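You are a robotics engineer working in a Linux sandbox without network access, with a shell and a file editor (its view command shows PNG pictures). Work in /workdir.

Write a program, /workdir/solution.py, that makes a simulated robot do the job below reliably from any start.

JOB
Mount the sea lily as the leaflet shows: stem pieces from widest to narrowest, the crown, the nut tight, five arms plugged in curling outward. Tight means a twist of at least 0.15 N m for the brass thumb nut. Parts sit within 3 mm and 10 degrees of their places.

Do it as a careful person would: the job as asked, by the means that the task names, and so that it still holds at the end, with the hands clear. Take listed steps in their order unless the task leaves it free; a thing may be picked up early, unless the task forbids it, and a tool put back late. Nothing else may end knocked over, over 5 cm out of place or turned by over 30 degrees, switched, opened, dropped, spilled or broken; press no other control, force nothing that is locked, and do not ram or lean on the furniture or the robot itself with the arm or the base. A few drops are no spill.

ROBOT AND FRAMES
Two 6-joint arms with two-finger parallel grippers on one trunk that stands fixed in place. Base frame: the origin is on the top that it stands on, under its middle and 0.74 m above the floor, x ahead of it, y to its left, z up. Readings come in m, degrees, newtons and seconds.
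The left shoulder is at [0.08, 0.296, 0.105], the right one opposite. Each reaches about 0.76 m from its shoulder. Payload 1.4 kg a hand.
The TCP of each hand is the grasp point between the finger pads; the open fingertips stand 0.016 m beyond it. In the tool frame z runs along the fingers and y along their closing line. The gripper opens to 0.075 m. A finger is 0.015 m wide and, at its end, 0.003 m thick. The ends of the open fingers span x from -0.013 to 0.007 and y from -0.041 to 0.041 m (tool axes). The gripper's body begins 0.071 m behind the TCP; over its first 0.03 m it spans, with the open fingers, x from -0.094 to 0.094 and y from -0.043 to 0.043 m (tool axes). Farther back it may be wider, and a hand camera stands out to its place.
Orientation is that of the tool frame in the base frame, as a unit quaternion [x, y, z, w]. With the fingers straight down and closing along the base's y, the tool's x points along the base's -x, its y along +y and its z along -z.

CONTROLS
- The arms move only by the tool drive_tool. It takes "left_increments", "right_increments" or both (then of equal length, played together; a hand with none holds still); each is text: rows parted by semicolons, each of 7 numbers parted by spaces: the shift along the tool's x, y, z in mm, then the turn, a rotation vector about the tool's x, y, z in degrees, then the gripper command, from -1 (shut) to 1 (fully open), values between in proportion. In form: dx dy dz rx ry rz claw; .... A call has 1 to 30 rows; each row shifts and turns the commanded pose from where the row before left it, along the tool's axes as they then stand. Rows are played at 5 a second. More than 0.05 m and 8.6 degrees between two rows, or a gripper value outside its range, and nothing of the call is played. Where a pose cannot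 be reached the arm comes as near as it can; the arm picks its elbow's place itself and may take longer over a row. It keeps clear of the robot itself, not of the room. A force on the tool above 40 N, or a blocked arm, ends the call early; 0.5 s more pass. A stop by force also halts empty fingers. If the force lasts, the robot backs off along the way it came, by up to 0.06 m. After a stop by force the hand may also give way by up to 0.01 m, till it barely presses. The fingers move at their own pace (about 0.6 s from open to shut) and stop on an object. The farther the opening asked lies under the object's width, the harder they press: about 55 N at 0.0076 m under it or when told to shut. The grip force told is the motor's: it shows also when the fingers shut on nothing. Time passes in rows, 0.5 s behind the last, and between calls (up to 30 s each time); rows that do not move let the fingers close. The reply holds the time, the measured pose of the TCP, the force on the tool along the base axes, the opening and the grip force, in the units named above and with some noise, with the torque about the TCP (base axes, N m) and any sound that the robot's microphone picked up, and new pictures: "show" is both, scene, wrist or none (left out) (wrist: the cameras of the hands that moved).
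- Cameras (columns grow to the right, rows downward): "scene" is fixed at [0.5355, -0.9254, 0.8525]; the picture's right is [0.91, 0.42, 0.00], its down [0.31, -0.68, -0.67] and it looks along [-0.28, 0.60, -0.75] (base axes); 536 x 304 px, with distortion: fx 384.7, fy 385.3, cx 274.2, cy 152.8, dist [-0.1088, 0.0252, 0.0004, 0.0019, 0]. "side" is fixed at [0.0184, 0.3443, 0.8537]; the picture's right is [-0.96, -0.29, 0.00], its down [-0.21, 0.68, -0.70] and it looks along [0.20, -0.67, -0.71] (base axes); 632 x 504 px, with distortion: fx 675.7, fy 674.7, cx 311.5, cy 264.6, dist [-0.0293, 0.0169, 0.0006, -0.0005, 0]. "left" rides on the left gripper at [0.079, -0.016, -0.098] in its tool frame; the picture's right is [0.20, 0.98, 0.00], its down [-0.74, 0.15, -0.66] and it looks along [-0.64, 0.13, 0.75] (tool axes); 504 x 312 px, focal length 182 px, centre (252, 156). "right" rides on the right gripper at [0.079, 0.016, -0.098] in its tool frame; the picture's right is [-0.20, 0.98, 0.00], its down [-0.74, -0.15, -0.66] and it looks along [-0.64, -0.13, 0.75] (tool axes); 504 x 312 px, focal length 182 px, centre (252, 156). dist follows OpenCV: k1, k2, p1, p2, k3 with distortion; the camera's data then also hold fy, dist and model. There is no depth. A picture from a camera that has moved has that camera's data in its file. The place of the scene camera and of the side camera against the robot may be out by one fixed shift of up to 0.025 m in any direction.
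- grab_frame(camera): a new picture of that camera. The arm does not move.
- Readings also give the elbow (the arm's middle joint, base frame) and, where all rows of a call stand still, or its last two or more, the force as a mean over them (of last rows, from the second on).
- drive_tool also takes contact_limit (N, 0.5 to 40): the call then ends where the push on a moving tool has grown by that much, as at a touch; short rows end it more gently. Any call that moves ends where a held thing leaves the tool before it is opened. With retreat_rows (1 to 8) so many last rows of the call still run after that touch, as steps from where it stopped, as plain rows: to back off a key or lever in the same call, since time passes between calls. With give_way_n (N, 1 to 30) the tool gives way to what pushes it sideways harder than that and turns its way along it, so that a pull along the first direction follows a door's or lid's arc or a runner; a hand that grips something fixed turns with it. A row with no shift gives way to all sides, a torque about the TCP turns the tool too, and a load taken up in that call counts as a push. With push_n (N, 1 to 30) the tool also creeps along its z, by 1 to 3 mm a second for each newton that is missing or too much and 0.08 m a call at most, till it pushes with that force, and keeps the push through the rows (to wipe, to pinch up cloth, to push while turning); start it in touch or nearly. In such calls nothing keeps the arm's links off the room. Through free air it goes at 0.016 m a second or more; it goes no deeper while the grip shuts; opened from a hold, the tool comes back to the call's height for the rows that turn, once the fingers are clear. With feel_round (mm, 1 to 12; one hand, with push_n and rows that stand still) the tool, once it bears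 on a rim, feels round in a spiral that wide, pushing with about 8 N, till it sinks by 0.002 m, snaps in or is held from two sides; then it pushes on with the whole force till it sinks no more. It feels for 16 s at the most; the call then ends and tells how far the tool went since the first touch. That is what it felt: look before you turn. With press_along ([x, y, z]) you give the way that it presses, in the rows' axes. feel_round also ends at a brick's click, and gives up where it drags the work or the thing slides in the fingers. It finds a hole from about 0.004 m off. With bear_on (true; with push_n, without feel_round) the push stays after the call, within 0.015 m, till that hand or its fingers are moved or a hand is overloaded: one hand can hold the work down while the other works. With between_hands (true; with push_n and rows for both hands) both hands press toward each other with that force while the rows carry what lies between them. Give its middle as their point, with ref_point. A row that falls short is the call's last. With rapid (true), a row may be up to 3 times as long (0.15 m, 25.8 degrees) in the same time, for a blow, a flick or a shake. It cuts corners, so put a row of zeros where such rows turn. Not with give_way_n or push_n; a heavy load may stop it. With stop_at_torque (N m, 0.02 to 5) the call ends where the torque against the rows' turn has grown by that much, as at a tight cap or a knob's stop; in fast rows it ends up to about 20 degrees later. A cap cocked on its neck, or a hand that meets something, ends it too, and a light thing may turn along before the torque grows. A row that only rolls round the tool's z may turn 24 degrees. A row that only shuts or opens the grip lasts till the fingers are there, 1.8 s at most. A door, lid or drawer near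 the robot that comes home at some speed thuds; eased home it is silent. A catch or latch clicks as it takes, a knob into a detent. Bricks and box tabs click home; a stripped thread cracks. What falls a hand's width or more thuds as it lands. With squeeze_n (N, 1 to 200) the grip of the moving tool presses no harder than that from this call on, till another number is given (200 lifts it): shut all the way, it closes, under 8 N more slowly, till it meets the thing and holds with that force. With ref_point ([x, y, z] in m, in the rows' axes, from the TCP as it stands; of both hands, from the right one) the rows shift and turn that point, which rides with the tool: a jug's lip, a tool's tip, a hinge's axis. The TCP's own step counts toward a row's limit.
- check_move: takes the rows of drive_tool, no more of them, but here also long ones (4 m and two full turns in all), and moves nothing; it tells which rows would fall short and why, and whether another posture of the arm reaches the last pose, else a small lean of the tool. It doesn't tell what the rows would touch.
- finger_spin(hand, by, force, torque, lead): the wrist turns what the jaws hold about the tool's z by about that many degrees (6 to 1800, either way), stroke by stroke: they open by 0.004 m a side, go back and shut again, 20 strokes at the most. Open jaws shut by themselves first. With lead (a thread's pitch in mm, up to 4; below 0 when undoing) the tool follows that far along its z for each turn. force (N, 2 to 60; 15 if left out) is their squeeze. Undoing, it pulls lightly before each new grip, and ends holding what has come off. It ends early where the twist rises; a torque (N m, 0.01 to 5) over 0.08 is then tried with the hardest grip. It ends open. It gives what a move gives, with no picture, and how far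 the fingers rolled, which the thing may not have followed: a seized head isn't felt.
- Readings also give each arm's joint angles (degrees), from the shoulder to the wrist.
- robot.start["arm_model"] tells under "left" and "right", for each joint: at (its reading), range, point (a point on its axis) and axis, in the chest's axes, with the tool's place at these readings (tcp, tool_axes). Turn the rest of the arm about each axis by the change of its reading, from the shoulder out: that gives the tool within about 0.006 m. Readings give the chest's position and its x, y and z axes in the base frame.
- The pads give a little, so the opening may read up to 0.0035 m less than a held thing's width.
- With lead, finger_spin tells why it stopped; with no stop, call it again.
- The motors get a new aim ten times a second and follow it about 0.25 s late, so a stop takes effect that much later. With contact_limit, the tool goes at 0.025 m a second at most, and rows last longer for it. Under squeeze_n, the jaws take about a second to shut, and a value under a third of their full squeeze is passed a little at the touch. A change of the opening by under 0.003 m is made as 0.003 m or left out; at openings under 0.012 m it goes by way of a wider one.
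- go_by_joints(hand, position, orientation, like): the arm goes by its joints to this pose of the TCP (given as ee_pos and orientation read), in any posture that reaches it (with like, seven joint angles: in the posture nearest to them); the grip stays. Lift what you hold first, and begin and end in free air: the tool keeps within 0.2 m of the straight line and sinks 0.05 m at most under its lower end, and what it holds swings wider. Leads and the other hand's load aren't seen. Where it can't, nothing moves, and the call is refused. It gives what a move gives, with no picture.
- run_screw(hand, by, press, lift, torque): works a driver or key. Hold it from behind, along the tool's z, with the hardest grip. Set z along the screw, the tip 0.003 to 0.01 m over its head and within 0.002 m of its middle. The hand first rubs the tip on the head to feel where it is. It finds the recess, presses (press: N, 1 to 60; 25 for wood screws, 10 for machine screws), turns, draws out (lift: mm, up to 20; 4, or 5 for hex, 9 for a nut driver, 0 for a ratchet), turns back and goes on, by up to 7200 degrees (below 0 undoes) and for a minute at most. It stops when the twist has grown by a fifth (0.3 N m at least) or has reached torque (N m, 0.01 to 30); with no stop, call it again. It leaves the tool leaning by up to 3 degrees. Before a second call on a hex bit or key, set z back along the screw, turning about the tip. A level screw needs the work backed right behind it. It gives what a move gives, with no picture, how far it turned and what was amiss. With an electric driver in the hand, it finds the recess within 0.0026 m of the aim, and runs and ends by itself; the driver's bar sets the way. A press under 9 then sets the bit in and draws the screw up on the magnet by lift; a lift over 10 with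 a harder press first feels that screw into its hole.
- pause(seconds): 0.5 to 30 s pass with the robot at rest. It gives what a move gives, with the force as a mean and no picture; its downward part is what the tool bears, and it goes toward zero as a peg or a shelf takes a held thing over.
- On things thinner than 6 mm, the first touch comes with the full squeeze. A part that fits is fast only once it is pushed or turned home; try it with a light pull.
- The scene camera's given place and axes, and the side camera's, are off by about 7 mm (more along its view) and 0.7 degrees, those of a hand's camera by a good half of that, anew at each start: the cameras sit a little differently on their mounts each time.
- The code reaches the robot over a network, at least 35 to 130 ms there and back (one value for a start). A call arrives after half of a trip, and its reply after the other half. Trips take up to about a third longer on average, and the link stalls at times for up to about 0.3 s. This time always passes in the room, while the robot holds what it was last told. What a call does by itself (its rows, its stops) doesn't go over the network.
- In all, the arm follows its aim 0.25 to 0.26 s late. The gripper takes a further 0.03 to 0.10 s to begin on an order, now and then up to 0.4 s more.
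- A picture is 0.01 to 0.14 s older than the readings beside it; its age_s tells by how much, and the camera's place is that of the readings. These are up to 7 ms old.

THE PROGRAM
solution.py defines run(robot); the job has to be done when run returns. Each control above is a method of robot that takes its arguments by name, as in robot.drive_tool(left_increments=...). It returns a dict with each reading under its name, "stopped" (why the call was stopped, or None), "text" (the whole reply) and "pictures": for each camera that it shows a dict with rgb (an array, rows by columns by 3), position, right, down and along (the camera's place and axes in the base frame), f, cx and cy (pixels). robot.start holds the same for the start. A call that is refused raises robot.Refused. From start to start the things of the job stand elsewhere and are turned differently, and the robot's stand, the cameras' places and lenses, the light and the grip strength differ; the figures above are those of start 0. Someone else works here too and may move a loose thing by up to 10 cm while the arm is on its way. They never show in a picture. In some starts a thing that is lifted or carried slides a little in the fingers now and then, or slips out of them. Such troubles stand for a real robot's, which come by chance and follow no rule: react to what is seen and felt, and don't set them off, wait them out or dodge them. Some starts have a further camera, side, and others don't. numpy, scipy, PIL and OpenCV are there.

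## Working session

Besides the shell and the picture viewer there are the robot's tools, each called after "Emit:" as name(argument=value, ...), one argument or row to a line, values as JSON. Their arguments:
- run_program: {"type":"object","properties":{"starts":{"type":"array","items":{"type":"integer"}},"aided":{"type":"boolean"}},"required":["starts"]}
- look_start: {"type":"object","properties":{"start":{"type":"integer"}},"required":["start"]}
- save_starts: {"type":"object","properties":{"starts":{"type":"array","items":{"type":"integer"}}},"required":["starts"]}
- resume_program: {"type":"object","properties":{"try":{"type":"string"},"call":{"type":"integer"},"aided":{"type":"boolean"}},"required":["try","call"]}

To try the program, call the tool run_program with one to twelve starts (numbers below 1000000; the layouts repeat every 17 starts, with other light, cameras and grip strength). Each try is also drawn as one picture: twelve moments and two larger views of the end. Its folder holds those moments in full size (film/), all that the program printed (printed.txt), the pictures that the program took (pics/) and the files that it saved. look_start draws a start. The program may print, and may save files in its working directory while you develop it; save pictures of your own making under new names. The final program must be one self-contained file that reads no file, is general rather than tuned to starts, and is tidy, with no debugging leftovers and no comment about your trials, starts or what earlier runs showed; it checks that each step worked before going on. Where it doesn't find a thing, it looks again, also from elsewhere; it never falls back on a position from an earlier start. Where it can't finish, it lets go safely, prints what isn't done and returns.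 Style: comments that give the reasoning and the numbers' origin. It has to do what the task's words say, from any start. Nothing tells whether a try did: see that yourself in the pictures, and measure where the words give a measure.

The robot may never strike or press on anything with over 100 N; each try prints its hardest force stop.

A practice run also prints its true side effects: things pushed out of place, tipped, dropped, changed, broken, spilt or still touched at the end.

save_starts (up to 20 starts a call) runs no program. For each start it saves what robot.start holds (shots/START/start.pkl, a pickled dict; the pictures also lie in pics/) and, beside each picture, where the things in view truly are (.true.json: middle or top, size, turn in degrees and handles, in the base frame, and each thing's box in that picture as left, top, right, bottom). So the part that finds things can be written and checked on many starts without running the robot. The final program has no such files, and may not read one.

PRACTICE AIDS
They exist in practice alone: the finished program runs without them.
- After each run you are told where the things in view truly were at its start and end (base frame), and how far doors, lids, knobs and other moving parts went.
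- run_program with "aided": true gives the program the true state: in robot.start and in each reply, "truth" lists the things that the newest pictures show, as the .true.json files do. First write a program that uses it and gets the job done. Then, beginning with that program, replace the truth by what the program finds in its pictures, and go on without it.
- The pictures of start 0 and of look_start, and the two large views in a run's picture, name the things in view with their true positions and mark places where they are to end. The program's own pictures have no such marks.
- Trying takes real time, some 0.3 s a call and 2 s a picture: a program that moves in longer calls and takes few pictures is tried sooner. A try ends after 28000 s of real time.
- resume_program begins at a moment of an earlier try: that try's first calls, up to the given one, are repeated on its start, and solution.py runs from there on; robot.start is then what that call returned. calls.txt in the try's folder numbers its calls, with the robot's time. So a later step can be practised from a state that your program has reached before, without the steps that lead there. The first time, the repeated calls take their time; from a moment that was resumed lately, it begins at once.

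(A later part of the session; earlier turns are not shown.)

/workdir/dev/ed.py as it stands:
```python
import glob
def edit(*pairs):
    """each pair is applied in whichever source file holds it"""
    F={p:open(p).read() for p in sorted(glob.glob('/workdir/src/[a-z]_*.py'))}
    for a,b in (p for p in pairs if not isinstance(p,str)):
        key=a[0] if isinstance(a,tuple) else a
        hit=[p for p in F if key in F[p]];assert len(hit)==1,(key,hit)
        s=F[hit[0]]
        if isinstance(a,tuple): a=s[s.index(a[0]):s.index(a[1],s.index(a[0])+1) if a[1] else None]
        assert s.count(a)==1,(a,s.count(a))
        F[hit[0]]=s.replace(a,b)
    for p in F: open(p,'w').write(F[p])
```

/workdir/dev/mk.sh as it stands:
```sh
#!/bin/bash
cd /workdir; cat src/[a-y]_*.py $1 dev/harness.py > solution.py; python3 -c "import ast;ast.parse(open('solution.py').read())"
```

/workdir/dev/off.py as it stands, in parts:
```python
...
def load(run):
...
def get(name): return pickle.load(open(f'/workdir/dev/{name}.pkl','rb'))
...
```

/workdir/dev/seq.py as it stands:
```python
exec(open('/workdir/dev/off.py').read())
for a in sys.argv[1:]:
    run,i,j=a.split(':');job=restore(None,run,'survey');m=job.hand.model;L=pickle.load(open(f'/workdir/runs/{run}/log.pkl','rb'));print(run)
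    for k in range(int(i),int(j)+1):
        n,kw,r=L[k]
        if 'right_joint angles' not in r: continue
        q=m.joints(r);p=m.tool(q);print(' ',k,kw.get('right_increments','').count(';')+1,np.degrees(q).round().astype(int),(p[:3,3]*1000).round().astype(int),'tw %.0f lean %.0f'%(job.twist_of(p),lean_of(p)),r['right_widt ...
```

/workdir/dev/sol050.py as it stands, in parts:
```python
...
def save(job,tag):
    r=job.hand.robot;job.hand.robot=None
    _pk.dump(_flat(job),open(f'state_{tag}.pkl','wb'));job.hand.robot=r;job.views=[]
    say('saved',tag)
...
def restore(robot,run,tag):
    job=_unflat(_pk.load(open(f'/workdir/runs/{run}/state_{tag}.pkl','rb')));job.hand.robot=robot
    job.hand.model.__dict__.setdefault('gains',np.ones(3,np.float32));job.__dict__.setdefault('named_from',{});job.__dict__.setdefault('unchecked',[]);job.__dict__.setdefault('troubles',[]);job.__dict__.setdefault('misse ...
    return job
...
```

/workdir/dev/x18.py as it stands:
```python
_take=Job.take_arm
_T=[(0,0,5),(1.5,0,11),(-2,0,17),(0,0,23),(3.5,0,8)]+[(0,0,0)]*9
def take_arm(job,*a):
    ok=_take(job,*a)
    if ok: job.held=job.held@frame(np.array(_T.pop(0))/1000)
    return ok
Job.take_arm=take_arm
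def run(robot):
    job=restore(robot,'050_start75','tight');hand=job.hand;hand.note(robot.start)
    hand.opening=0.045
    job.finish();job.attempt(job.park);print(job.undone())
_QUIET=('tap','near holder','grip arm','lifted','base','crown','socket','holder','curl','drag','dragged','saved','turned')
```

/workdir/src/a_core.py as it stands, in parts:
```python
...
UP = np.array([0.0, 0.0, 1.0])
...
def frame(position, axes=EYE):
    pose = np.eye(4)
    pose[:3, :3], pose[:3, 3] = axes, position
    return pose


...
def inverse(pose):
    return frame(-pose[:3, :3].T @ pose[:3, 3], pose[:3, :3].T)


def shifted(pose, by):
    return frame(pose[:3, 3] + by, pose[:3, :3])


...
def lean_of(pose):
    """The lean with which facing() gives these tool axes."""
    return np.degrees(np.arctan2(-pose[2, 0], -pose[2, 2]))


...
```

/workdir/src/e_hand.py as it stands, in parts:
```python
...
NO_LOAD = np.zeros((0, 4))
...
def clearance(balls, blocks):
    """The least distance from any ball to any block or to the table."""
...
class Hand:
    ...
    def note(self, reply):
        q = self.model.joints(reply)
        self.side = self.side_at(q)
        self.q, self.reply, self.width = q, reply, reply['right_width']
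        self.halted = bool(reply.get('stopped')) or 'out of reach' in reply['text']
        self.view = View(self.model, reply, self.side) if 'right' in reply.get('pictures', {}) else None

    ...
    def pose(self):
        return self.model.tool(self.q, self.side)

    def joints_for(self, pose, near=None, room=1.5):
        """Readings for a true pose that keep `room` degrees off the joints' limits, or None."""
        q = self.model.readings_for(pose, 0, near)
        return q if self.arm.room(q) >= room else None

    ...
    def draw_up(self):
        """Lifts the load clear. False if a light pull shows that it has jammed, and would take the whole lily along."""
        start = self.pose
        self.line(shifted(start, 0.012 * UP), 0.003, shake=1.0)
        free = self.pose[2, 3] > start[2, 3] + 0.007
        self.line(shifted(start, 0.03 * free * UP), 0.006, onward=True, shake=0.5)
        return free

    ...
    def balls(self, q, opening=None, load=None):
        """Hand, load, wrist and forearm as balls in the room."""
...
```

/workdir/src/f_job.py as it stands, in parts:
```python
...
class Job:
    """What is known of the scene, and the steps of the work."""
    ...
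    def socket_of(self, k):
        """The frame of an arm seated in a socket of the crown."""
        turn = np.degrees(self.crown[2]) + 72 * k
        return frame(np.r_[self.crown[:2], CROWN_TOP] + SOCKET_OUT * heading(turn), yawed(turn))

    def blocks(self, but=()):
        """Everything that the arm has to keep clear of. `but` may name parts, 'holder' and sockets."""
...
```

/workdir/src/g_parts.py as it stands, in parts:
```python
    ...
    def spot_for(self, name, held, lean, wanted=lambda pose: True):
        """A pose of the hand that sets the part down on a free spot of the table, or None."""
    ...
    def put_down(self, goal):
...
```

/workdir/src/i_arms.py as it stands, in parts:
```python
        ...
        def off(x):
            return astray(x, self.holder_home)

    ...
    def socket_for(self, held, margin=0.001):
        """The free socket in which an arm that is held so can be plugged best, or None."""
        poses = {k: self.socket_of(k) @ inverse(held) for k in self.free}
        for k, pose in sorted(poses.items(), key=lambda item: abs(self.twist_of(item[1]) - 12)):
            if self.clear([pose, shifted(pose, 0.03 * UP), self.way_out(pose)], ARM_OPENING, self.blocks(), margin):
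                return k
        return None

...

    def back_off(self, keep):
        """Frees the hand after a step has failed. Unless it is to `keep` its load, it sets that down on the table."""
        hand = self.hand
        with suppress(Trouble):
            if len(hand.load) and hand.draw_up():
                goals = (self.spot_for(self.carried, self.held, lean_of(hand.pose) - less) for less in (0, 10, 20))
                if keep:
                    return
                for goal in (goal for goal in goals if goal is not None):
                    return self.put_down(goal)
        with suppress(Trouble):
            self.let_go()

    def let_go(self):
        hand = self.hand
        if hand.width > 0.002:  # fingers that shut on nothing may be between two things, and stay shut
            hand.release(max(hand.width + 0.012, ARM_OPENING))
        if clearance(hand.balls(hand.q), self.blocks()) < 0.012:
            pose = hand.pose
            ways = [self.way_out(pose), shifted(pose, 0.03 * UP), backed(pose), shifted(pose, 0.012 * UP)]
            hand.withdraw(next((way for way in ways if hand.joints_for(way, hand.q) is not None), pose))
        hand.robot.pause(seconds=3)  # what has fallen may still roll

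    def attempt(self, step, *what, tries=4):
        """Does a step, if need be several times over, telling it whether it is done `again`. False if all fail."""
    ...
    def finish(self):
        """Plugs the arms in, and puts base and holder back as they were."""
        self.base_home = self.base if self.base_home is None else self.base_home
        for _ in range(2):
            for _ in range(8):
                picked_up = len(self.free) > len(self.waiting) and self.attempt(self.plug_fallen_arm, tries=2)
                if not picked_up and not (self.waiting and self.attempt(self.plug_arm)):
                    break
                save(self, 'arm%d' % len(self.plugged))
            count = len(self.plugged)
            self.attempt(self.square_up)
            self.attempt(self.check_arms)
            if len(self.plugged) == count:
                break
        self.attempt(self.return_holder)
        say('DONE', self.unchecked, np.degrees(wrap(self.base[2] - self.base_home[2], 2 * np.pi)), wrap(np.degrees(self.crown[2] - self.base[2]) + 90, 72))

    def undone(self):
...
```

Emit:
resume_program(
  try="050_start75",
  call=338,
)

```text
start 75: the program ran to its end; ended at 916 s after 92 calls; force stops 0; side effects: none; picture: runs/051_start75/film.png
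truly, at the start (base frame, m): sea lily base middle [0.366, -0.255, 0.088], turned -62.0 degrees; widest stem piece middle [0.181, -0.246, 0.01], turned -46.0 degrees; wide stem piece middle [0.303, -0.081, 0.01], turned -25.0 degrees; middling stem piece middle [0.127, -0.094, 0.01], turned -13.0 degrees; narrow stem piece middle [0.149, -0.357, 0.01], turned -11.0 degrees; narrowest stem piece middle [0.199, -0.155, 0.01], turned -62.0 degrees; sea lily crown middle [0.411, -0.507, 0.015], turned -32.0 degrees; feathery arm middle [0.462, -0.396, 0.056], turned 70.0 degrees; feathery arm middle [0.494, -0.407, 0.056], turned 70.0 degrees; feathery arm middle [0.526, -0.418, 0.056], turned 70.0 degrees; feathery arm middle [0.558, -0.43, 0.056], turned 70.0 degrees; feathery arm middle [0.59, -0.441, 0.056], turned 70.0 degrees; brass thumb nut middle [0.326, -0.429, 0.006], turned -161.0 degrees; arm holder middle [0.52, -0.436, 0.011], turned -20.0 degrees
truly, at the end (base frame, m): sea lily base middle [0.363, -0.257, 0.088], turned -78.0 degrees; widest stem piece middle [0.361, -0.258, 0.046], turned -42.0 degrees; wide stem piece middle [0.36, -0.258, 0.066], turned -91.0 degrees; middling stem piece middle [0.36, -0.258, 0.086], turned -97.0 degrees; narrow stem piece middle [0.36, -0.258, 0.106], turned 8.0 degrees; narrowest stem piece middle [0.361, -0.257, 0.126], turned -119.0 degrees; sea lily crown middle [0.361, -0.258, 0.151], turned -9.0 degrees; feathery arm middle [0.396, -0.276, 0.201], turned -29.0 degrees; feathery arm middle [0.262, -0.284, 0.004], turned 99.0 degrees; feathery arm middle [0.528, -0.42, 0.056], turned 56.0 degrees; feathery arm middle [0.556, -0.439, 0.056], turned 56.0 degrees; feathery arm middle [0.584, -0.458, 0.056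], turned 56.0 degrees; brass thumb nut middle [0.361, -0.258, 0.172], turned -167.0 degrees; arm holder middle [0.518, -0.436, 0.011], turned -34.0 degrees
[22 766] over crown 0.0056 -18.34 slid 4.854
[27 776] in -0.0002465
[55 832] TROUBLE no free socket is within reach
[60 847] TROUBLE no free socket is within reach
[62 850]    >> drive_tool {} OOR: row 2 (row 2: joint 4 at its end (1 is at the shoulder); short by 0.005 m and 1.0 degrees)
[64 855] TROUBLE no free socket is within reach
[68 864] TROUBLE no free socket is within reach
[91 913] DONE [] -16.67 -1.924
['4 of the arms are not plugged in']
```

```bash
cd /workdir && cat > /tmp/r.py <<'E'
exec(open('/workdir/dev/off.py').read())
for d in sorted(glob.glob('/workdir/runs/045_*')+glob.glob('/workdir/runs/050_*')+glob.glob('/workdir/runs/049_start[56][0789]')):
    run=d.split('/')[-1];o=[]
    for tag in ('arm1','arm2','arm3','arm4'):
        try: job=restore(None,run,tag);nx=restore(None,run,'arm%d'%(int(tag[3])+1))
        except: continue
        h=nx.held;a=b=c=-1
        for s in range(0,40,2):
            held=h@frame([0,0,-s/1000]);k=job.socket_for(held,-0.002)
            if s==0: k0=k
            if k0 is None: break
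            if k is not None and a==s-2 or s==0: a=s
            P=job.socket_of(k0)@inverse(held)
            if job.hand.joints_for(shifted(P,0.037*UP)) is not None: b=s
            if job.hand.joints_for(shifted(P,0.018*UP)) is not None: c=s
        o.append('%d/%d/%d'%(a,b,c))
    print(run[9:],*o,end=' | ')
E
python3 /tmp/r.py
```

```text
34 38/38/38 38/38/38 38/38/38 38/38/38 | 37 38/38/38 38/38/38 38/38/38 38/38/38 | 44 38/38/38 38/38/38 38/38/38 38/38/38 | 45 38/38/38 38/38/38 38/38/38 38/38/38 | 46 38/38/38 38/38/38 38/38/38 38/38/38 | 50 38/38/38 38/38/38 38/38/38 38/38/38 | 51 38/38/38 38/38/38 38/38/38 38/38/38 | 52 38/38/38 38/38/38 38/38/38 38/38/38 | 57 38/38/38 38/38/38 38/38/38 38/38/38 | 58 38/38/38 38/38/38 38/38/38 38/38/38 | 59 38/38/38 38/38/38 38/38/38 38/38/38 | 60 38/38/38 38/38/38 38/38/38 38/38/38 | 67 38/38/38 38/38/38 38/38/38 38/38/38 | 53 38/38/38 38/38/38 38/38/38 38/38/38 | 54 38/38/38 38/38/38 38/38/38 38/38/38 | 56 38/38/38 38/38/38 38/38/38 38/38/38 | 65 38/38/38 38/38/38 38/38/38 38/38/38 | 68 36/38/38 36/38/38 32/38/38 36/38/38 | 69 38/38/38 38/38/38 38/38/38 38/38/38 | 70 38/38/38 38/38/38 38/38/38 38/38/38 | 71 38/38/38 38/38/38 38/38/38 38/38/38 | 72 38/38/38 38/38/38 38/38/38 38/38/38 | 73 38/38/38 38/38/38 38/38/38 38/38/38 | 74 38/38/38 38/38/38 38/38/38 38/38/38 | 75 38/38/38 38/38/38 38/38/38 38/38/38 | 
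```

```bash
cd /workdir && cat > /tmp/e.py <<'E'
exec(open('/workdir/dev/ed.py').read())
edit(
("        free = self.pose[2, 3] > start[2, 3] + 0.007\n","        free = self.pose[2, 3] > start[2, 3] + 0.007 or 'out of reach' in self.reply['text']\n"),
(("    def back_off(self","    def let_go(self"),'''    def room_round_hand(self):
        return clearance(self.hand.balls(self.hand.q), self.blocks())

    def back_off(self, keep):
        """Frees the hand after a step has failed. Unless it is to `keep` its load, it sets that down on the table."""
        hand = self.hand
        with suppress(Trouble):
            if len(hand.load) and (self.room_round_hand() > 0.006 or hand.draw_up()):
                if keep:
                    return
                for less in (0, 10, 20):
                    goal = self.spot_for(self.carried, self.held, lean_of(hand.pose) - less)
                    if goal is not None:
                        return self.put_down(goal)
        with suppress(Trouble):
            self.let_go()

'''),
("        if clearance(hand.balls(hand.q), self.blocks()) < 0.012:","        if self.room_round_hand() < 0.012:"),
(("            for _ in range(8):\n                picked_up","            count = len(self.plugged)"),'''            failures = 0
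            for _ in range(10):
                picked_up = len(self.free) > len(self.waiting) and self.attempt(self.plug_fallen_arm, tries=2)
                failures += not picked_up and not (self.waiting and self.attempt(self.plug_arm))
                save(self, 'arm%d' % len(self.plugged))
                if not self.free or failures > 1:
                    break
'''),
)
s=open('/workdir/dev/x18.py').read()
s=s.replace("    if ok: job.held=","    job.true=job.held\n    if ok: job.held=").replace("def run(","_sf=Job.socket_for\nJob.socket_for=lambda job,held,margin=0.001:_sf(job,job.true if margin<0 else held,margin)\ndef run(")
open('/workdir/dev/x18.py','w').write(s)
E
python3 /tmp/e.py; dev/mk.sh dev/x18.py
```

```text
(no output)
```

Emit:
resume_program(
  try="050_start75",
  call=338,
)

```text
start 75: the program ran to its end; ended at 1442 s after 323 calls; force stops 0; side effects: none; picture: runs/052_start75/film.png
truly, at the start (base frame, m): sea lily base middle [0.366, -0.255, 0.088], turned -62.0 degrees; widest stem piece middle [0.181, -0.246, 0.01], turned -46.0 degrees; wide stem piece middle [0.303, -0.081, 0.01], turned -25.0 degrees; middling stem piece middle [0.127, -0.094, 0.01], turned -13.0 degrees; narrow stem piece middle [0.149, -0.357, 0.01], turned -11.0 degrees; narrowest stem piece middle [0.199, -0.155, 0.01], turned -62.0 degrees; sea lily crown middle [0.411, -0.507, 0.015], turned -32.0 degrees; feathery arm middle [0.462, -0.396, 0.056], turned 70.0 degrees; feathery arm middle [0.494, -0.407, 0.056], turned 70.0 degrees; feathery arm middle [0.526, -0.418, 0.056], turned 70.0 degrees; feathery arm middle [0.558, -0.43, 0.056], turned 70.0 degrees; feathery arm middle [0.59, -0.441, 0.056], turned 70.0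 degrees; brass thumb nut middle [0.326, -0.429, 0.006], turned -161.0 degrees; arm holder middle [0.52, -0.436, 0.011], turned -20.0 degrees
truly, at the end (base frame, m): sea lily base middle [0.372, -0.255, 0.088], turned -55.0 degrees; widest stem piece middle [0.37, -0.257, 0.046], turned -19.0 degrees; wide stem piece middle [0.369, -0.257, 0.066], turned -68.0 degrees; middling stem piece middle [0.369, -0.257, 0.086], turned -74.0 degrees; narrow stem piece middle [0.369, -0.257, 0.106], turned 30.0 degrees; narrowest stem piece middle [0.369, -0.256, 0.126], turned -98.0 degrees; sea lily crown middle [0.369, -0.256, 0.151], turned 12.0 degrees; feathery arm middle [0.409, -0.261, 0.201], turned -6.0 degrees; feathery arm middle [0.386, -0.22, 0.201], turned 66.0 degrees; feathery arm middle [0.34, -0.229, 0.201], turned 138.0 degrees; feathery arm middle [0.335, -0.276, 0.201], turned -150.0 degrees; feathery arm middle [0.377, -0.296, 0.201], turned -78.0 degrees; brass thumb nut middle [0.369, -0.257, 0.172], turned -144.0 degrees; arm holder middle [0.519, -0.436, 0.011], turned -19.0 degrees
[21 764] over crown 0.0056 -18.3 slid 4.941
[28 778] in -0.282
[60 849] over crown 0.0056 33.55 slid 11.39
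[69 867] in -0.1106
[93 928] over crown 0.0056 32.05 slid 17.33
[115 970] in 0.2283
[139 1037] over crown 0.0056 35.17 slid 22.48
[146 1051] in 0.4978
[173 1125] over crown 0.0056 38.8 slid 7.648
[294 1355] in 0.04732
[306 1391] regrip 4 0.0056
[322 1438] DONE [] 6.599 -2.353
[]
```

```bash
cd /workdir && grep -n "pause" runs/051_start75/calls.txt | cut -c1-100; cat > dev/x19.py <<'E'
def run(robot):
    job=restore(robot,'051_start75','trouble68');hand=job.hand;hand.note(robot.start)
    hand.opening=0.02;hand.load=NO_LOAD
    job.finish();job.attempt(job.park);print(job.undone())
_QUIET=('tap','near holder','grip arm','lifted','base','crown','socket','holder','curl','drag','dragged','saved','turned')
E
dev/mk.sh dev/x19.py
```

```text
(no output)
```

```bash
cd /workdir && head -3 runs/051_start75/calls.txt | cut -c1-150; grep -n "^ *\(40[5-9]\|41[0-3]\)\b" runs/051_start75/calls.txt | cut -c1-130;  python3 dev/seq.py 2>/dev/null; python3 - <<'E'
import pickle
L=pickle.load(open('/workdir/runs/051_start75/log.pkl','rb'))
for i in range(66,80): print(i,L[i][0],L[i][2].get('time'),L[i][2].get('right_ee_pos'),L[i][2].get('right_width'))
E
```

```text
1 2.2 s drive_tool
2 5.4 s drive_tool
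3 8.6 s drive_tool
405:405 861.7 s drive_tool
406:406 863.8 s drive_tool
407:407 866.2 s drive_tool
408:408 868.3 s drive_tool
409:409 875.1 s drive_tool
410:410 876.1 s drive_tool
411:411 877.1 s drive_tool
412:412 877.8 s drive_tool
413:413 879.6 s drive_tool
66 drive_tool 859.5 [0.3518, -0.2763, 0.2797] 0.0056
67 drive_tool 861.7 [0.2714, -0.2864, 0.243] 0.0056
68 drive_tool 863.8 [0.3488, -0.2747, 0.2492] 0.0056
69 drive_tool 866.2 [0.3512, -0.2736, 0.2617] 0.0056
70 drive_tool 868.3 [0.3514, -0.2749, 0.2789] 0.0056
71 drive_tool 875.1 [0.2635, -0.3088, 0.0973] 0.0056
72 drive_tool 876.1 [0.2628, -0.3086, 0.0864] 0.0056
73 drive_tool 877.1 [0.2639, -0.3089, 0.0656] 0.0056
74 drive_tool 877.8 [0.2632, -0.3075, 0.0538] 0.0056
75 drive_tool 879.6 [0.2627, -0.3076, 0.0533] 0.0056
76 drive_tool 881.0 [0.2614, -0.3075, 0.0442] 0.0297
77 drive_tool 881.9 [0.2641, -0.3069, 0.0622] 0.0297
78 drive_tool 883.0 [0.2636, -0.3074, 0.0845] 0.0297
79 drive_tool 890.0 [0.3256, -0.3147, 0.286] 0.0749
```

```bash
cd /workdir && cat dev/x19.py && cat dev/mk.sh && cat dev/final.py && wc -l src/*.py solution.py && ls
```

```text
def run(robot):
    job=restore(robot,'051_start75','trouble68');hand=job.hand;hand.note(robot.start)
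    hand.opening=0.02;hand.load=NO_LOAD
    job.finish();job.attempt(job.park);print(job.undone())
_QUIET=('tap','near holder','grip arm','lifted','base','crown','socket','holder','curl','drag','dragged','saved','turned')
#!/bin/bash
cd /workdir; cat src/[a-y]_*.py $1 dev/harness.py > solution.py; python3 -c "import ast;ast.parse(open('solution.py').read())"
import ast,glob,re,sys
s=''.join(open(f).read() for f in sorted(glob.glob('/workdir/src/[a-y]_*.py')))
s=''.join(l for l in s.splitlines(True) if not re.match(r'\s*(say\(|save\(|self\.views = )',l))
out=sys.argv[1] if len(sys.argv)>1 else '/workdir/solution.py'
open(out,'w').write(s);T=ast.parse(s)
assert not re.search(r'\b(say|save|truth|_tb|open)\(',s)
names=[n.id for n in ast.walk(T) if isinstance(n,ast.Name) and isinstance(n.ctx,ast.Load)]+[n.attr for n in ast.walk(T) if isinstance(n,ast.Attribute) and isinstance(n.ctx,ast.Load)]
for n in ast.walk(T):
    if isinstance(n,(ast.FunctionDef,ast.ClassDef)) and n.name not in names+['run','__init__']: print('unused def',n.name)
    if isinstance(n,ast.alias) and (n.asname or n.name) not in names: print('unused import',n.name)
    if isinstance(n,ast.Attribute) and isinstance(n.ctx,ast.Store) and n.attr not in names: print('unused attr',n.attr)
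    if isinstance(n,ast.FunctionDef):
        L={m.id for m in ast.walk(n) if isinstance(m,ast.Name) and isinstance(m.ctx,ast.Load)}
        S={m.id for m in ast.walk(n) if isinstance(m,ast.Name) and isinstance(m.ctx,ast.Store)}|{a.arg for a in n.args.args}
        if S-L-{'_','self'}: print('unused in',n.name,S-L-{'_','self'})
for n in T.body:
    if isinstance(n,ast.Assign):
        for m in ast.walk(n):
            if isinstance(m,ast.Name) and isinstance(m.ctx,ast.Store) and m.id not in names: print('unused const',m.id)
L=s.split('\n');print(len(L),'lines;',sum(len(l)>120 for l in L),'over 120')
   233 src/a_core.py
   200 src/b_view.py
   190 src/c_find.py
   135 src/d_shapes.py
   102 src/d_t_parts.py
    99 src/d_u_fallen.py
   345 src/e_hand.py
   241 src/f_job.py
   227 src/g_parts.py
   170 src/h_stack.py
   506 src/i_arms.py
  2511 solution.py
  4959 total
dev
pics
runs
shots
solution.py
src
start0
tools_dump.py
```

Emit:
resume_program(
  try="051_start75",
  call=416,
)

```text
start 75: the program ran to its end; ended at 1398 s after 194 calls; force stops 0; side effects: none; picture: runs/053_start75/film.png
truly, at the start (base frame, m): sea lily base middle [0.366, -0.255, 0.088], turned -62.0 degrees; widest stem piece middle [0.181, -0.246, 0.01], turned -46.0 degrees; wide stem piece middle [0.303, -0.081, 0.01], turned -25.0 degrees; middling stem piece middle [0.127, -0.094, 0.01], turned -13.0 degrees; narrow stem piece middle [0.149, -0.357, 0.01], turned -11.0 degrees; narrowest stem piece middle [0.199, -0.155, 0.01], turned -62.0 degrees; sea lily crown middle [0.411, -0.507, 0.015], turned -32.0 degrees; feathery arm middle [0.462, -0.396, 0.056], turned 70.0 degrees; feathery arm middle [0.494, -0.407, 0.056], turned 70.0 degrees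; feathery arm middle [0.526, -0.418, 0.056], turned 70.0 degrees; feathery arm middle [0.558, -0.43, 0.056], turned 70.0 degrees; feathery arm middle [0.59, -0.441, 0.056], turned 70.0 degrees; brass thumb nut middle [0.326, -0.429, 0.006], turned -161.0 degrees; arm holder middle [0.52, -0.436, 0.011], turned -20.0 degrees
truly, at the end (base frame, m): sea lily base middle [0.373, -0.256, 0.088], turned -56.0 degrees; widest stem piece middle [0.371, -0.258, 0.046], turned -20.0 degrees; wide stem piece middle [0.37, -0.259, 0.066], turned -69.0 degrees; middling stem piece middle [0.37, -0.258, 0.086], turned -75.0 degrees; narrow stem piece middle [0.37, -0.258, 0.106], turned 29.0 degrees; narrowest stem piece middle [0.37, -0.258, 0.126], turned -98.0 degrees; sea lily crown middle [0.37, -0.258, 0.151], turned 12.0 degrees; feathery arm middle [0.41, -0.262, 0.201], turned -6.0 degrees; feathery arm middle [0.387, -0.222, 0.201], turned 66.0 degrees; feathery arm middle [0.341, -0.231, 0.201], turned 138.0 degrees; feathery arm middle [0.336, -0.277, 0.201], turned -150.0 degrees; feathery arm middle [0.378, -0.297, 0.201], turned -78.0 degrees; brass thumb nut middle [0.37, -0.258, 0.172], turned -145.0 degrees; arm holder middle [0.519, -0.434, 0.011], turned -20.0 degrees
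[20 960] inspect arm 2 0.8155 [ 252.88 -326.29    8.45] [-0.93  0.    0.36]
[21 962] plan arm [ 252.88 -326.29    8.45] 91.41 -22 None
[23 972] not seen arm 0.8979 [-1.11  1.2   0.    0.    0.   26.32]
[27 977] grip arm 0.0056 53.8 [34.01  0.69 30.88]
[40 1005] over crown 0.0056 33.61 slid 1.347
[46 1018] in 0.04951
[54 1034] regrip 0 0.0056
[81 1102] over crown 0.0056 32.04 slid 0.2326
[88 1116] in -0.02465
[116 1191] over crown 0.0056 35.91 slid -0.3019
[121 1201] in -0.001924
[149 1278] over crown 0.0056 39.2 slid 0.2993
[160 1299] in 0.1391
[173 1337] regrip 4 0.0056
[193 1395] DONE [] 5.535 -2.206
[]
```

```bash
cd /workdir && python3 dev/final.py && cp solution.py dev/final054.py && rm -rf dev/src_054 && cp -r src dev/src_054 && grep -n -i -E "trial|start [0-9]|earlier run|batch|debug|TODO|truth|pickle" solution.py; sed -n 1,440p solution.py
```

```text
unused in balance_colours {'image'}
unused in survey {'again'}
unused in align_crown {'again'}
unused in return_holder {'again'}
unused in check_arms {'again'}
unused in plug_fallen_arm {'again'}
2411 lines; 0 over 120
"""Mounts the sea lily with the right arm and its hand camera.

The motors' readings are off by millimetres and degrees, far more than the parts' fits allow. So the hand
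first photographs the table from many sides, and from these pictures learns both the arm's errors and
where the things are. The last millimetre of each fit is found by touch.

The stem pieces and the crown are slid on the rod, and the nut is run down until its twist rises. The hand
reaches only the far sockets of the crown, so it turns the lily on by each arm that it has plugged in, in all
one full circle. If the holder of the arms has to be drawn nearer, it is slid back at the end.

Each step is checked by sight or feel, and after a failure is tried again with a new look.
Lengths are in metres. Angles are in degrees, but in radians in rotation vectors, joints and (x, y, yaw).
Poses are 4 x 4 matrices in the base frame. The things' sizes were measured from pictures of them.
"""
from collections import namedtuple
from contextlib import suppress
from functools import lru_cache
from itertools import chain, islice, product

import cv2
import numpy as np
from scipy.linalg import block_diag
from scipy.ndimage import gaussian_filter1d, maximum_filter1d
from scipy.spatial.transform import Rotation

UP = np.array([0.0, 0.0, 1.0])
EYE = np.eye(3)


class Trouble(Exception):
    """A step could not be done or did not work."""


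# ---------------------------------------------------------------- geometry

def rot(vector):
    return cv2.Rodrigues(np.asarray(vector, float))[0]


def rotvec(matrix):
    return Rotation.from_matrix(matrix).as_rotvec()


def frame(position, axes=EYE):
    pose = np.eye(4)
    pose[:3, :3], pose[:3, 3] = axes, position
    return pose


def place(pose, points):
    """Points given in a frame, seen from outside it."""
    return np.asarray(points) @ pose[:3, :3].T + pose[:3, 3]


def inverse(pose):
    return frame(-pose[:3, :3].T @ pose[:3, 3], pose[:3, :3].T)


def shifted(pose, by):
    return frame(pose[:3, 3] + by, pose[:3, :3])


def gap(a, b):
    """Shift and turn (base axes) that take pose a to pose b."""
    return np.r_[b[:3, 3] - a[:3, 3], rotvec(b[:3, :3] @ a[:3, :3].T)]


def stepped(pose, by):
    return frame(pose[:3, 3] + by[:3], rot(by[3:]) @ pose[:3, :3])


def heading(degrees):
    a = np.radians(degrees)
    return np.stack([np.cos(a), np.sin(a), np.zeros_like(a)], -1)


def bearing(vector):
    return np.degrees(np.arctan2(vector[1], vector[0]))


def wrap(degrees, period=360):
    return (degrees + period / 2) % period - period / 2


def yawed(degrees):
    return rot(UP * np.radians(degrees))


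def facing(yaw, lean):
    """Tool axes with a level closing line: the hand camera looks toward yaw, and the
    fingers lean that way from straight down."""
    return yawed(yaw) @ np.diag([-1.0, 1.0, -1.0]) @ rot([0, -np.radians(lean), 0])


def lean_of(pose):
    """The lean with which facing() gives these tool axes."""
    return np.degrees(np.arctan2(-pose[2, 0], -pose[2, 2]))


def backed(pose, by=0.04):
    """Where the hand is before it slides its fingers round a thing."""
    return shifted(pose, -by * pose[:3, 2])


def norm(vector):
    return np.linalg.norm(vector, axis=-1)


# ---------------------------------------------------------------- the arm

class Kinematics:
    """The right arm as the motors see it. Angles are in radians."""
    JOINTS = [0, 1, 3, 4, 5, 6]  # the third reading is a joint that this arm lacks

    def __init__(self, start):
        model, chest = start['arm_model']['right'], np.array(start['chest position'])
        self.zero = np.radians(model['at'])[self.JOINTS]
        self.limits = np.radians(model['range'])[self.JOINTS]
        self.points = np.array(model['point'])[self.JOINTS] + chest
        axes = np.array(model['axis'])[self.JOINTS]
        self.axes = axes / norm(axes)[:, None]
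        self.tool = frame(model['tcp'] + chest, Rotation.from_matrix(np.array(model['tool_axes']).T).as_matrix())
        self.foot = self.points[0] * [1, 1, 0]

    def chain(self, q):
        """The tool's pose, and each joint's axis and point."""
        turn, shift, axes, points = EYE, np.zeros(3), np.zeros((6, 3)), np.zeros((6, 3))
        for k in range(6):
            axes[k], points[k] = turn @ self.axes[k], turn @ self.points[k] + shift
            turn = turn @ rot(self.axes[k] * (q[k] - self.zero[k]))
            shift = points[k] - turn @ self.points[k]
        return frame(shift, turn) @ self.tool, axes, points

    def jacobian(self, q):
        pose, axes, points = self.chain(q)
        return pose, np.vstack([np.cross(axes, pose[:3, 3] - points).T, axes.T])

    def solve(self, pose, near=None):
        """Joint angles for a pose, elbow up, or None. The limits are not looked at."""
        if near is None:
            turn = bearing(pose[:3, 3] - self.foot)
            near = np.radians([turn, 15, 80, 60, 90, wrap(turn - bearing(pose[:3, 1]) + 90)])
        q = np.array(near, float)
        for _ in range(40):
            now, jac = self.jacobian(q)
            error = gap(now, pose)
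            if np.abs(error).max() < 1e-5:
                return q
            step = jac.T @ np.linalg.solve(jac @ jac.T + 1e-5 * np.eye(6), error)
            q += step * min(1, 0.45 / np.abs(step).max())
        return None

    def room(self, q):
        """Degrees left to the nearest joint limit."""
        if q is None:
            return -99
        return np.degrees(np.minimum(q - self.limits[:, 0], self.limits[:, 1] - q).min())


class Model:
    """Where the hand and its camera truly are, given the motors' readings.

    The stand leans, each joint has a false zero, sags under its load and has play, and the
    camera sits a little off its drawn place. All of it is new at each start and is found by
    calibrate(). The figures are the typical value and the spread of each kind of error.
    """
    ZERO, SAG, SLACK, PLAY, STAND, MOUNT = (slice(0, 6), slice(6, 12), slice(12, 18), slice(18, 24),
                                            slice(24, 30), slice(30, 36))
    DEG = np.pi / 180
    TYPICAL = np.r_[np.zeros(6),
                    np.array([0, 0.04, 0.15, 0.35, 1.0, 0.5]) * DEG,
                    np.zeros(6),
                    np.array([-0.12, -0.01, -0.02, 0, -0.05, -0.01]) * DEG,
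                    -0.008, 0, 0, 0, -0.85 * DEG, 0,
                    np.zeros(6)]
    SPREAD = np.r_[np.array([0.001, 0.5, 0.4, 2.5, 2.5, 3.5]) * DEG,
                   np.array([0.001, 0.1, 0.15, 0.4, 1.0, 1.0]) * DEG,
                   np.array([0.001, 0.1, 0.001, 0.3, 0.5, 0.5]) * DEG,
                   np.array([0.04, 0.02, 0.02, 0.02, 0.04, 0.04]) * DEG,
                   1e-5, 1e-5, 0.003, 0.2 * DEG, 0.3 * DEG, 0.001 * DEG,
                   0.005, 0.003, 0.005, [0.25 * DEG] * 3]
    MASSES = np.array([1.4, 1.0, 0.45, 0.4, 0.6])  # kg, upper arm to hand; only their ratios matter

    def __init__(self, start):
        self.arm = Kinematics(start)
        self.drawn_mount = inverse(self.arm.tool) @ camera_pose(start['pictures']['right'])
        self.x, self.gains = self.TYPICAL.copy(), np.ones(3, np.float32)

    def joints(self, reply):
        """Joint angles, finer than their readings: the tool's and the camera's poses tell more digits."""
        q = np.radians(reply['right_joint angles'])[Kinematics.JOINTS]
        pose, jac = self.arm.jacobian(q)
        told = frame(reply['right_ee_pos'], Rotation.from_quat(reply['right_orientation']).as_matrix())
        rows = [(np.eye(6), np.zeros(6), [6e-4] * 6), (jac, gap(pose, told), [1e-4] * 3 + [8e-4] * 3)]
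        if 'right' in reply.get('pictures', {}):
            told = camera_pose(reply['pictures']['right']) @ inverse(self.drawn_mount)
            rows.append((jac, gap(pose, told), [1e-4] * 3 + [1e-4] * 3))
        a = np.vstack([j / np.array(s)[:, None] for j, _, s in rows])
        return q + np.linalg.lstsq(a, np.concatenate([e / s for _, e, s in rows]), rcond=None)[0]

    def errors(self, q, side, x):
        """True minus read joint angles; side tells which way each joint last turned."""
        pose, axes, at = self.arm.chain(q)
        middles = np.array([(at[1] + at[2]) / 2, (at[2] + at[3]) / 2, (at[3] + at[4]) / 2,
                            at[5], at[5] + 0.02 * pose[:3, 2]])
        levers = np.cross(UP, axes)
        carried = np.arange(1, 6)[None] >= np.arange(6)[:, None]
        torque = -9.81 * (carried * self.MASSES * np.einsum('jmk,jk->jm', middles - at[:, None], levers)).sum(1)
        return x[self.ZERO] + x[self.SAG] * torque + x[self.SLACK] * np.tanh(torque / 0.1) + x[self.PLAY] * side

    def stand(self, x):
        at = self.arm.points[0]
        return stepped(frame(at), x[self.STAND]) @ frame(-at)

    def tool(self, q, side=0, x=None):
        x = self.x if x is None else x
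        return self.stand(x) @ self.arm.chain(q + self.errors(q, side, x))[0]

    def mount(self, x=None):
        return stepped(self.drawn_mount, (self.x if x is None else x)[self.MOUNT])

    def readings_for(self, pose, side=0, near=None):
        """The joint readings at which the tool truly has this pose, or None."""
        true = self.arm.solve(inverse(self.stand(self.x)) @ pose, near)
        if true is None:
            return None
        return true - self.errors(true - self.errors(true, side, self.x), side, self.x)


def camera_pose(picture):
    axes = np.array([picture['right'], picture['down'], picture['along']]).T
    return frame(picture['position'], Rotation.from_matrix(axes).as_matrix())


# ---------------------------------------------------------------- pictures

def gripper_mask(shape):
    """False where the hand camera sees its own gripper, wide open."""
    outline = [(203, 133), (220, 233), (257, 253), (320, 250), (297, 117), (313, 117), (420, 217),
               (390, 287), (367, 312), (143, 312), (110, 263), (133, 213)]
    mask = np.ones(shape, np.uint8)
    cv2.fillPoly(mask, [np.array(outline, np.int32)], 0)
    return cv2.erode(mask, np.ones((21, 21), np.uint8)) > 0  # the mount varies by about 10 px


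class View:
    """One picture of the right hand's camera and the true pose that it was taken from."""

    def __init__(self, model, reply, side):
        picture = reply['pictures']['right']
        self.rgb = picture['rgb'].astype(np.float32) * model.gains
        self.f, self.centre = picture['f'], np.array([picture['cx'], picture['cy']]) - 0.5
        self.q, self.side = model.joints(reply), side.copy()
        self.tool = model.tool(self.q, self.side)
        self.pose = self.tool @ model.mount()
        self.free = gripper_mask(self.rgb.shape[:2])
        self.features, self.matches = None, {}

    @property
    def eye(self):
        return self.pose[:3, 3]

    def pixels(self, points):
        local = (points - self.eye) @ self.pose[:3, :3]
        return local[..., :2] / np.maximum(local[..., 2:], 1e-3) * self.f + self.centre

    def rays(self, pixels):
        flat = (np.asarray(pixels) - self.centre) / self.f
        rays = np.concatenate([flat, np.ones_like(flat[..., :1])], -1) @ self.pose[:3, :3].T
        return rays / norm(rays)[..., None]

    def slide(self, point, z):
        """The point at height z that shows at the same pixel."""
        return self.eye + (point - self.eye) * (z - self.eye[2]) / (point[2] - self.eye[2])

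    def sees(self, points, past_gripper=True):
        size = np.array(self.free.shape[::-1])
        at = self.pixels(points)
        inside = ((at > 2) & (at < size - 3)).all(-1)
        if not past_gripper:
            return inside
        at = np.clip(at, 0, size - 1).astype(int)
        return inside & self.free[at[..., 1], at[..., 0]]

    def colours(self, points, image=None):
        return sample(self.rgb if image is None else image, self.pixels(points))


def sample(image, pixels):
    flat = pixels.reshape(-1, 2).astype(np.float32)
    grid = np.resize(flat, (-(-len(flat) // 1000) * 1000, 2)).reshape(-1, 1000, 2)  # remap wants short rows
    values = cv2.remap(image, grid, None, cv2.INTER_CUBIC, borderMode=cv2.BORDER_REPLICATE)
    return values.reshape(grid.shape[0] * 1000, -1)[:len(flat)].reshape(*pixels.shape[:-1], -1)


def level_grid(middle, half, step, z):
    a = np.arange(-half, half + step / 2, step)
    x, y = np.meshgrid(a + middle[0], a + middle[1], indexing='ij')
    return np.stack([x, y, np.full_like(x, z)], -1)


# ---------------------------------------------------------------- calibration

def find_features(view):
    # The pictures are small, so they are doubled first. SIFT's places are a quarter pixel off.
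    grey = cv2.cvtColor(view.rgb, cv2.COLOR_RGB2GRAY).clip(0, 255).astype(np.uint8)
    grey = cv2.resize(grey, None, fx=2, fy=2, interpolation=cv2.INTER_CUBIC)
    mask = cv2.resize(view.free.astype(np.uint8), grey.shape[::-1], interpolation=cv2.INTER_NEAREST)
    keys, words = cv2.SIFT_create(1500, contrastThreshold=0.015).detectAndCompute(grey, mask)
    if len(keys) < 2:
        return np.zeros((2, 2)), np.zeros((2, 128), np.float32)
    return (np.array([k.pt for k in keys]) + 0.25) / 2 - 0.5, np.sqrt(words / words.sum(1, keepdims=True))


def match(a, b):
    """Pairs of features that look alike and fit one motion of the camera."""
    likeness = a.features[1] @ b.features[1].T
    best, rows = likeness.argmax(1), np.arange(len(likeness))
    top = likeness[rows, best].copy()
    mutual = likeness.argmax(0)[best] == rows
    likeness[rows, best] = 0
    pairs = np.c_[rows, best][mutual & (1 - top < 0.6 * (1 - likeness.max(1)))]
    if len(pairs) < 12:
        return []
    lens = np.array([[a.f, 0, a.centre[0]], [0, a.f, a.centre[1]], [0, 0, 1]])
    _, good = cv2.findEssentialMat(a.features[0][pairs[:, 0]], b.features[0][pairs[:, 1]], lens,
                                   cv2.RANSAC, 0.999, 0.7)
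    return [] if good is None or good.sum() < 12 else pairs[good[:, 0] > 0].tolist()


def feature_tracks(views):
    """For each spot of the room that shows in three pictures or more, its (picture, pixel) pairs."""
    parent = {}

    def root(node):
        while parent.setdefault(node, node) != node:
            node = parent[node]
        return node

    for i, a in enumerate(views):
        a.features = a.features or find_features(a)
        for j, b in enumerate(views[:i]):
            if b not in a.matches:
                a.matches[b] = match(a, b) if a.pose[:3, 2] @ b.pose[:3, 2] > 0.3 else []
            for m, n in a.matches[b]:
                parent[root((i, m))] = root((j, n))
    groups = {}
    for node in list(parent):
        groups.setdefault(root(node), []).append(node)
    return [[(i, views[i].features[0][k]) for i, k in group] for group in groups.values()
            if len(group) == len({i for i, _ in group}) >= 3]


def triangulate(views, track):
    eyes = np.array([views[i].eye for i, _ in track])
    rays = np.array([views[i].rays(at) for i, at in track])
    across = EYE - rays[:, :, None] * rays[:, None]
    point = np.linalg.solve(across.sum(0) + 1e-9 * EYE, np.einsum('nab,nb->a', across, eyes))
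    if ((point - eyes) * rays).sum(1).min() < 0.05 or norm(point) > 6:
        return eyes[0] + 1.5 * rays[0]
    return point


def calibrate(model, views, marks=(), rounds=20):
    """Bundle adjustment: moves the room's spots, the cameras and the arm's errors until all agree.

    marks are (height, track) of spots whose height over the table is known; they level the frame.
    Returns the spots that are well placed, and the median misfit in pixels.
    """
    tracks = feature_tracks(views) + [track for _, track in marks]
    spots = np.array([triangulate(views, track) for track in tracks])
    n, m, p = len(views), len(spots), len(model.x)
    first = spots.copy()
    hold = np.full((m, 3), 0.25)  # a weak tie keeps far spots from running away
    for k, (height, _) in enumerate(marks, m - len(marks)):
        first[k, 2], hold[k, 2] = height, 1 / 0.0002 ** 2
    cam = np.array([i for track in tracks for i, _ in track])
    spot = np.array([k for k, track in enumerate(tracks) for _ in track])
    seen = np.array([at for track in tracks for _, at in track])
    trust = np.tile([1 / 0.0003 ** 2] * 3 + [1 / np.radians(0.05) ** 2] * 3, n)  # how well the model holds
    f, centre = views[0].f, views[0].centre

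    def expected(x):
        mount = model.mount(x)
        return [model.tool(v.q, v.side, x) @ mount for v in views]

    for turn in range(rounds):
        if turn % 7 == 0:
            now = expected(model.x)
            slope = np.array([np.concatenate([gap(a, b) for a, b in zip(now, expected(model.x + 1e-5 * e))])
                              for e in np.eye(p)]).T / 1e-5
        poses = np.array([v.pose for v in views])
        axes, arm = poses[cam, :3, :3], spots[spot] - poses[cam, :3, 3]
        local = np.einsum('nk,nkl->nl', arm, axes)
        depth = np.maximum(local[:, 2:], 0.02)
        miss = seen - (local[:, :2] / depth * f + centre)
        scale = max(0.4, 10 * 0.75 ** (turn * 20 / rounds))  # outliers are weeded out gradually
        weight = 1 / (1 + (norm(miss) / scale) ** 2) ** (1 if turn < 0.7 * rounds else 2) / 0.3 ** 2
        by_local = np.concatenate([np.eye(2) * (f / depth)[:, None], (-local[:, :2] * f / depth ** 2)[..., None]], 2)
        by_spot = by_local @ axes.transpose(0, 2, 1)
        both = np.concatenate([by_spot, -by_spot, np.cross(by_spot, arm[:, None])], 2)
        hess = np.einsum('n,nab,nac->nbc', weight, both, both)
        grad = np.einsum('n,nab,na->nb', weight, both, miss)
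        spot_hess, spot_grad = np.zeros((m, 3, 3)), hold * (first - spots)
        cam_hess, cam_grad, cross = np.zeros((n, 6, 6)), np.zeros((n, 6)), np.zeros((m, n, 6, 3))
        np.add.at(spot_hess, spot, hess[:, :3, :3])
        np.add.at(spot_grad, spot, grad[:, :3])
        np.add.at(cam_hess, cam, hess[:, 3:, 3:])
        np.add.at(cam_grad, cam, grad[:, 3:])
        np.add.at(cross, (spot, cam), hess[:, 3:, :3])
        damping = hold + (25 / norm(spots - poses[0, :3, 3]) ** 2)[:, None]
        loose = np.linalg.inv(spot_hess + EYE * damping[:, None])
        cross = cross.reshape(m, 6 * n, 3)
        carried = cross @ loose

        # The spots are eliminated; the cameras' poses and the model's numbers remain.
        tie = np.c_[np.eye(6 * n), -slope]
        off = np.concatenate([gap(v.pose, pose) for v, pose in zip(views, expected(model.x))])
        a, b = tie.T @ (trust[:, None] * tie), tie.T @ (trust * off)
        a[:6 * n, :6 * n] += block_diag(*cam_hess) - np.tensordot(carried, cross, ([0, 2], [0, 2]))
        b[:6 * n] += cam_grad.ravel() - np.einsum('mab,mb->a', carried, spot_grad)
        a[6 * n:, 6 * n:] += np.diag(model.SPREAD ** -2)
        b[6 * n:] += (model.TYPICAL - model.x) / model.SPREAD ** 2
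        step = np.linalg.solve(a, b)
        spots += np.einsum('mab,mb->ma', loose, spot_grad - np.einsum('mab,a->mb', cross, step[:6 * n]))
        model.x = model.x + step[6 * n:]
        for view, change in zip(views, step[:6 * n].reshape(n, 6)):
            view.pose = stepped(view.pose, change)
    for view in views:
        view.tool = view.pose @ inverse(model.mount())
    firm = (np.bincount(spot, norm(miss) < 0.7, m) >= 3) & (np.trace(loose, axis1=1, axis2=2) < 0.004 ** 2)
    return spots[firm], np.median(norm(miss))


# ---------------------------------------------------------------- finding things

TOPS = {'stem': 0.020, 'crown': 0.030, 'nut': 0.012}  # the heights of the round parts
BORE_RADIUS, SOCKET_OUT, CROWN_RADIUS = 0.0034, 0.02125, 0.0292
```

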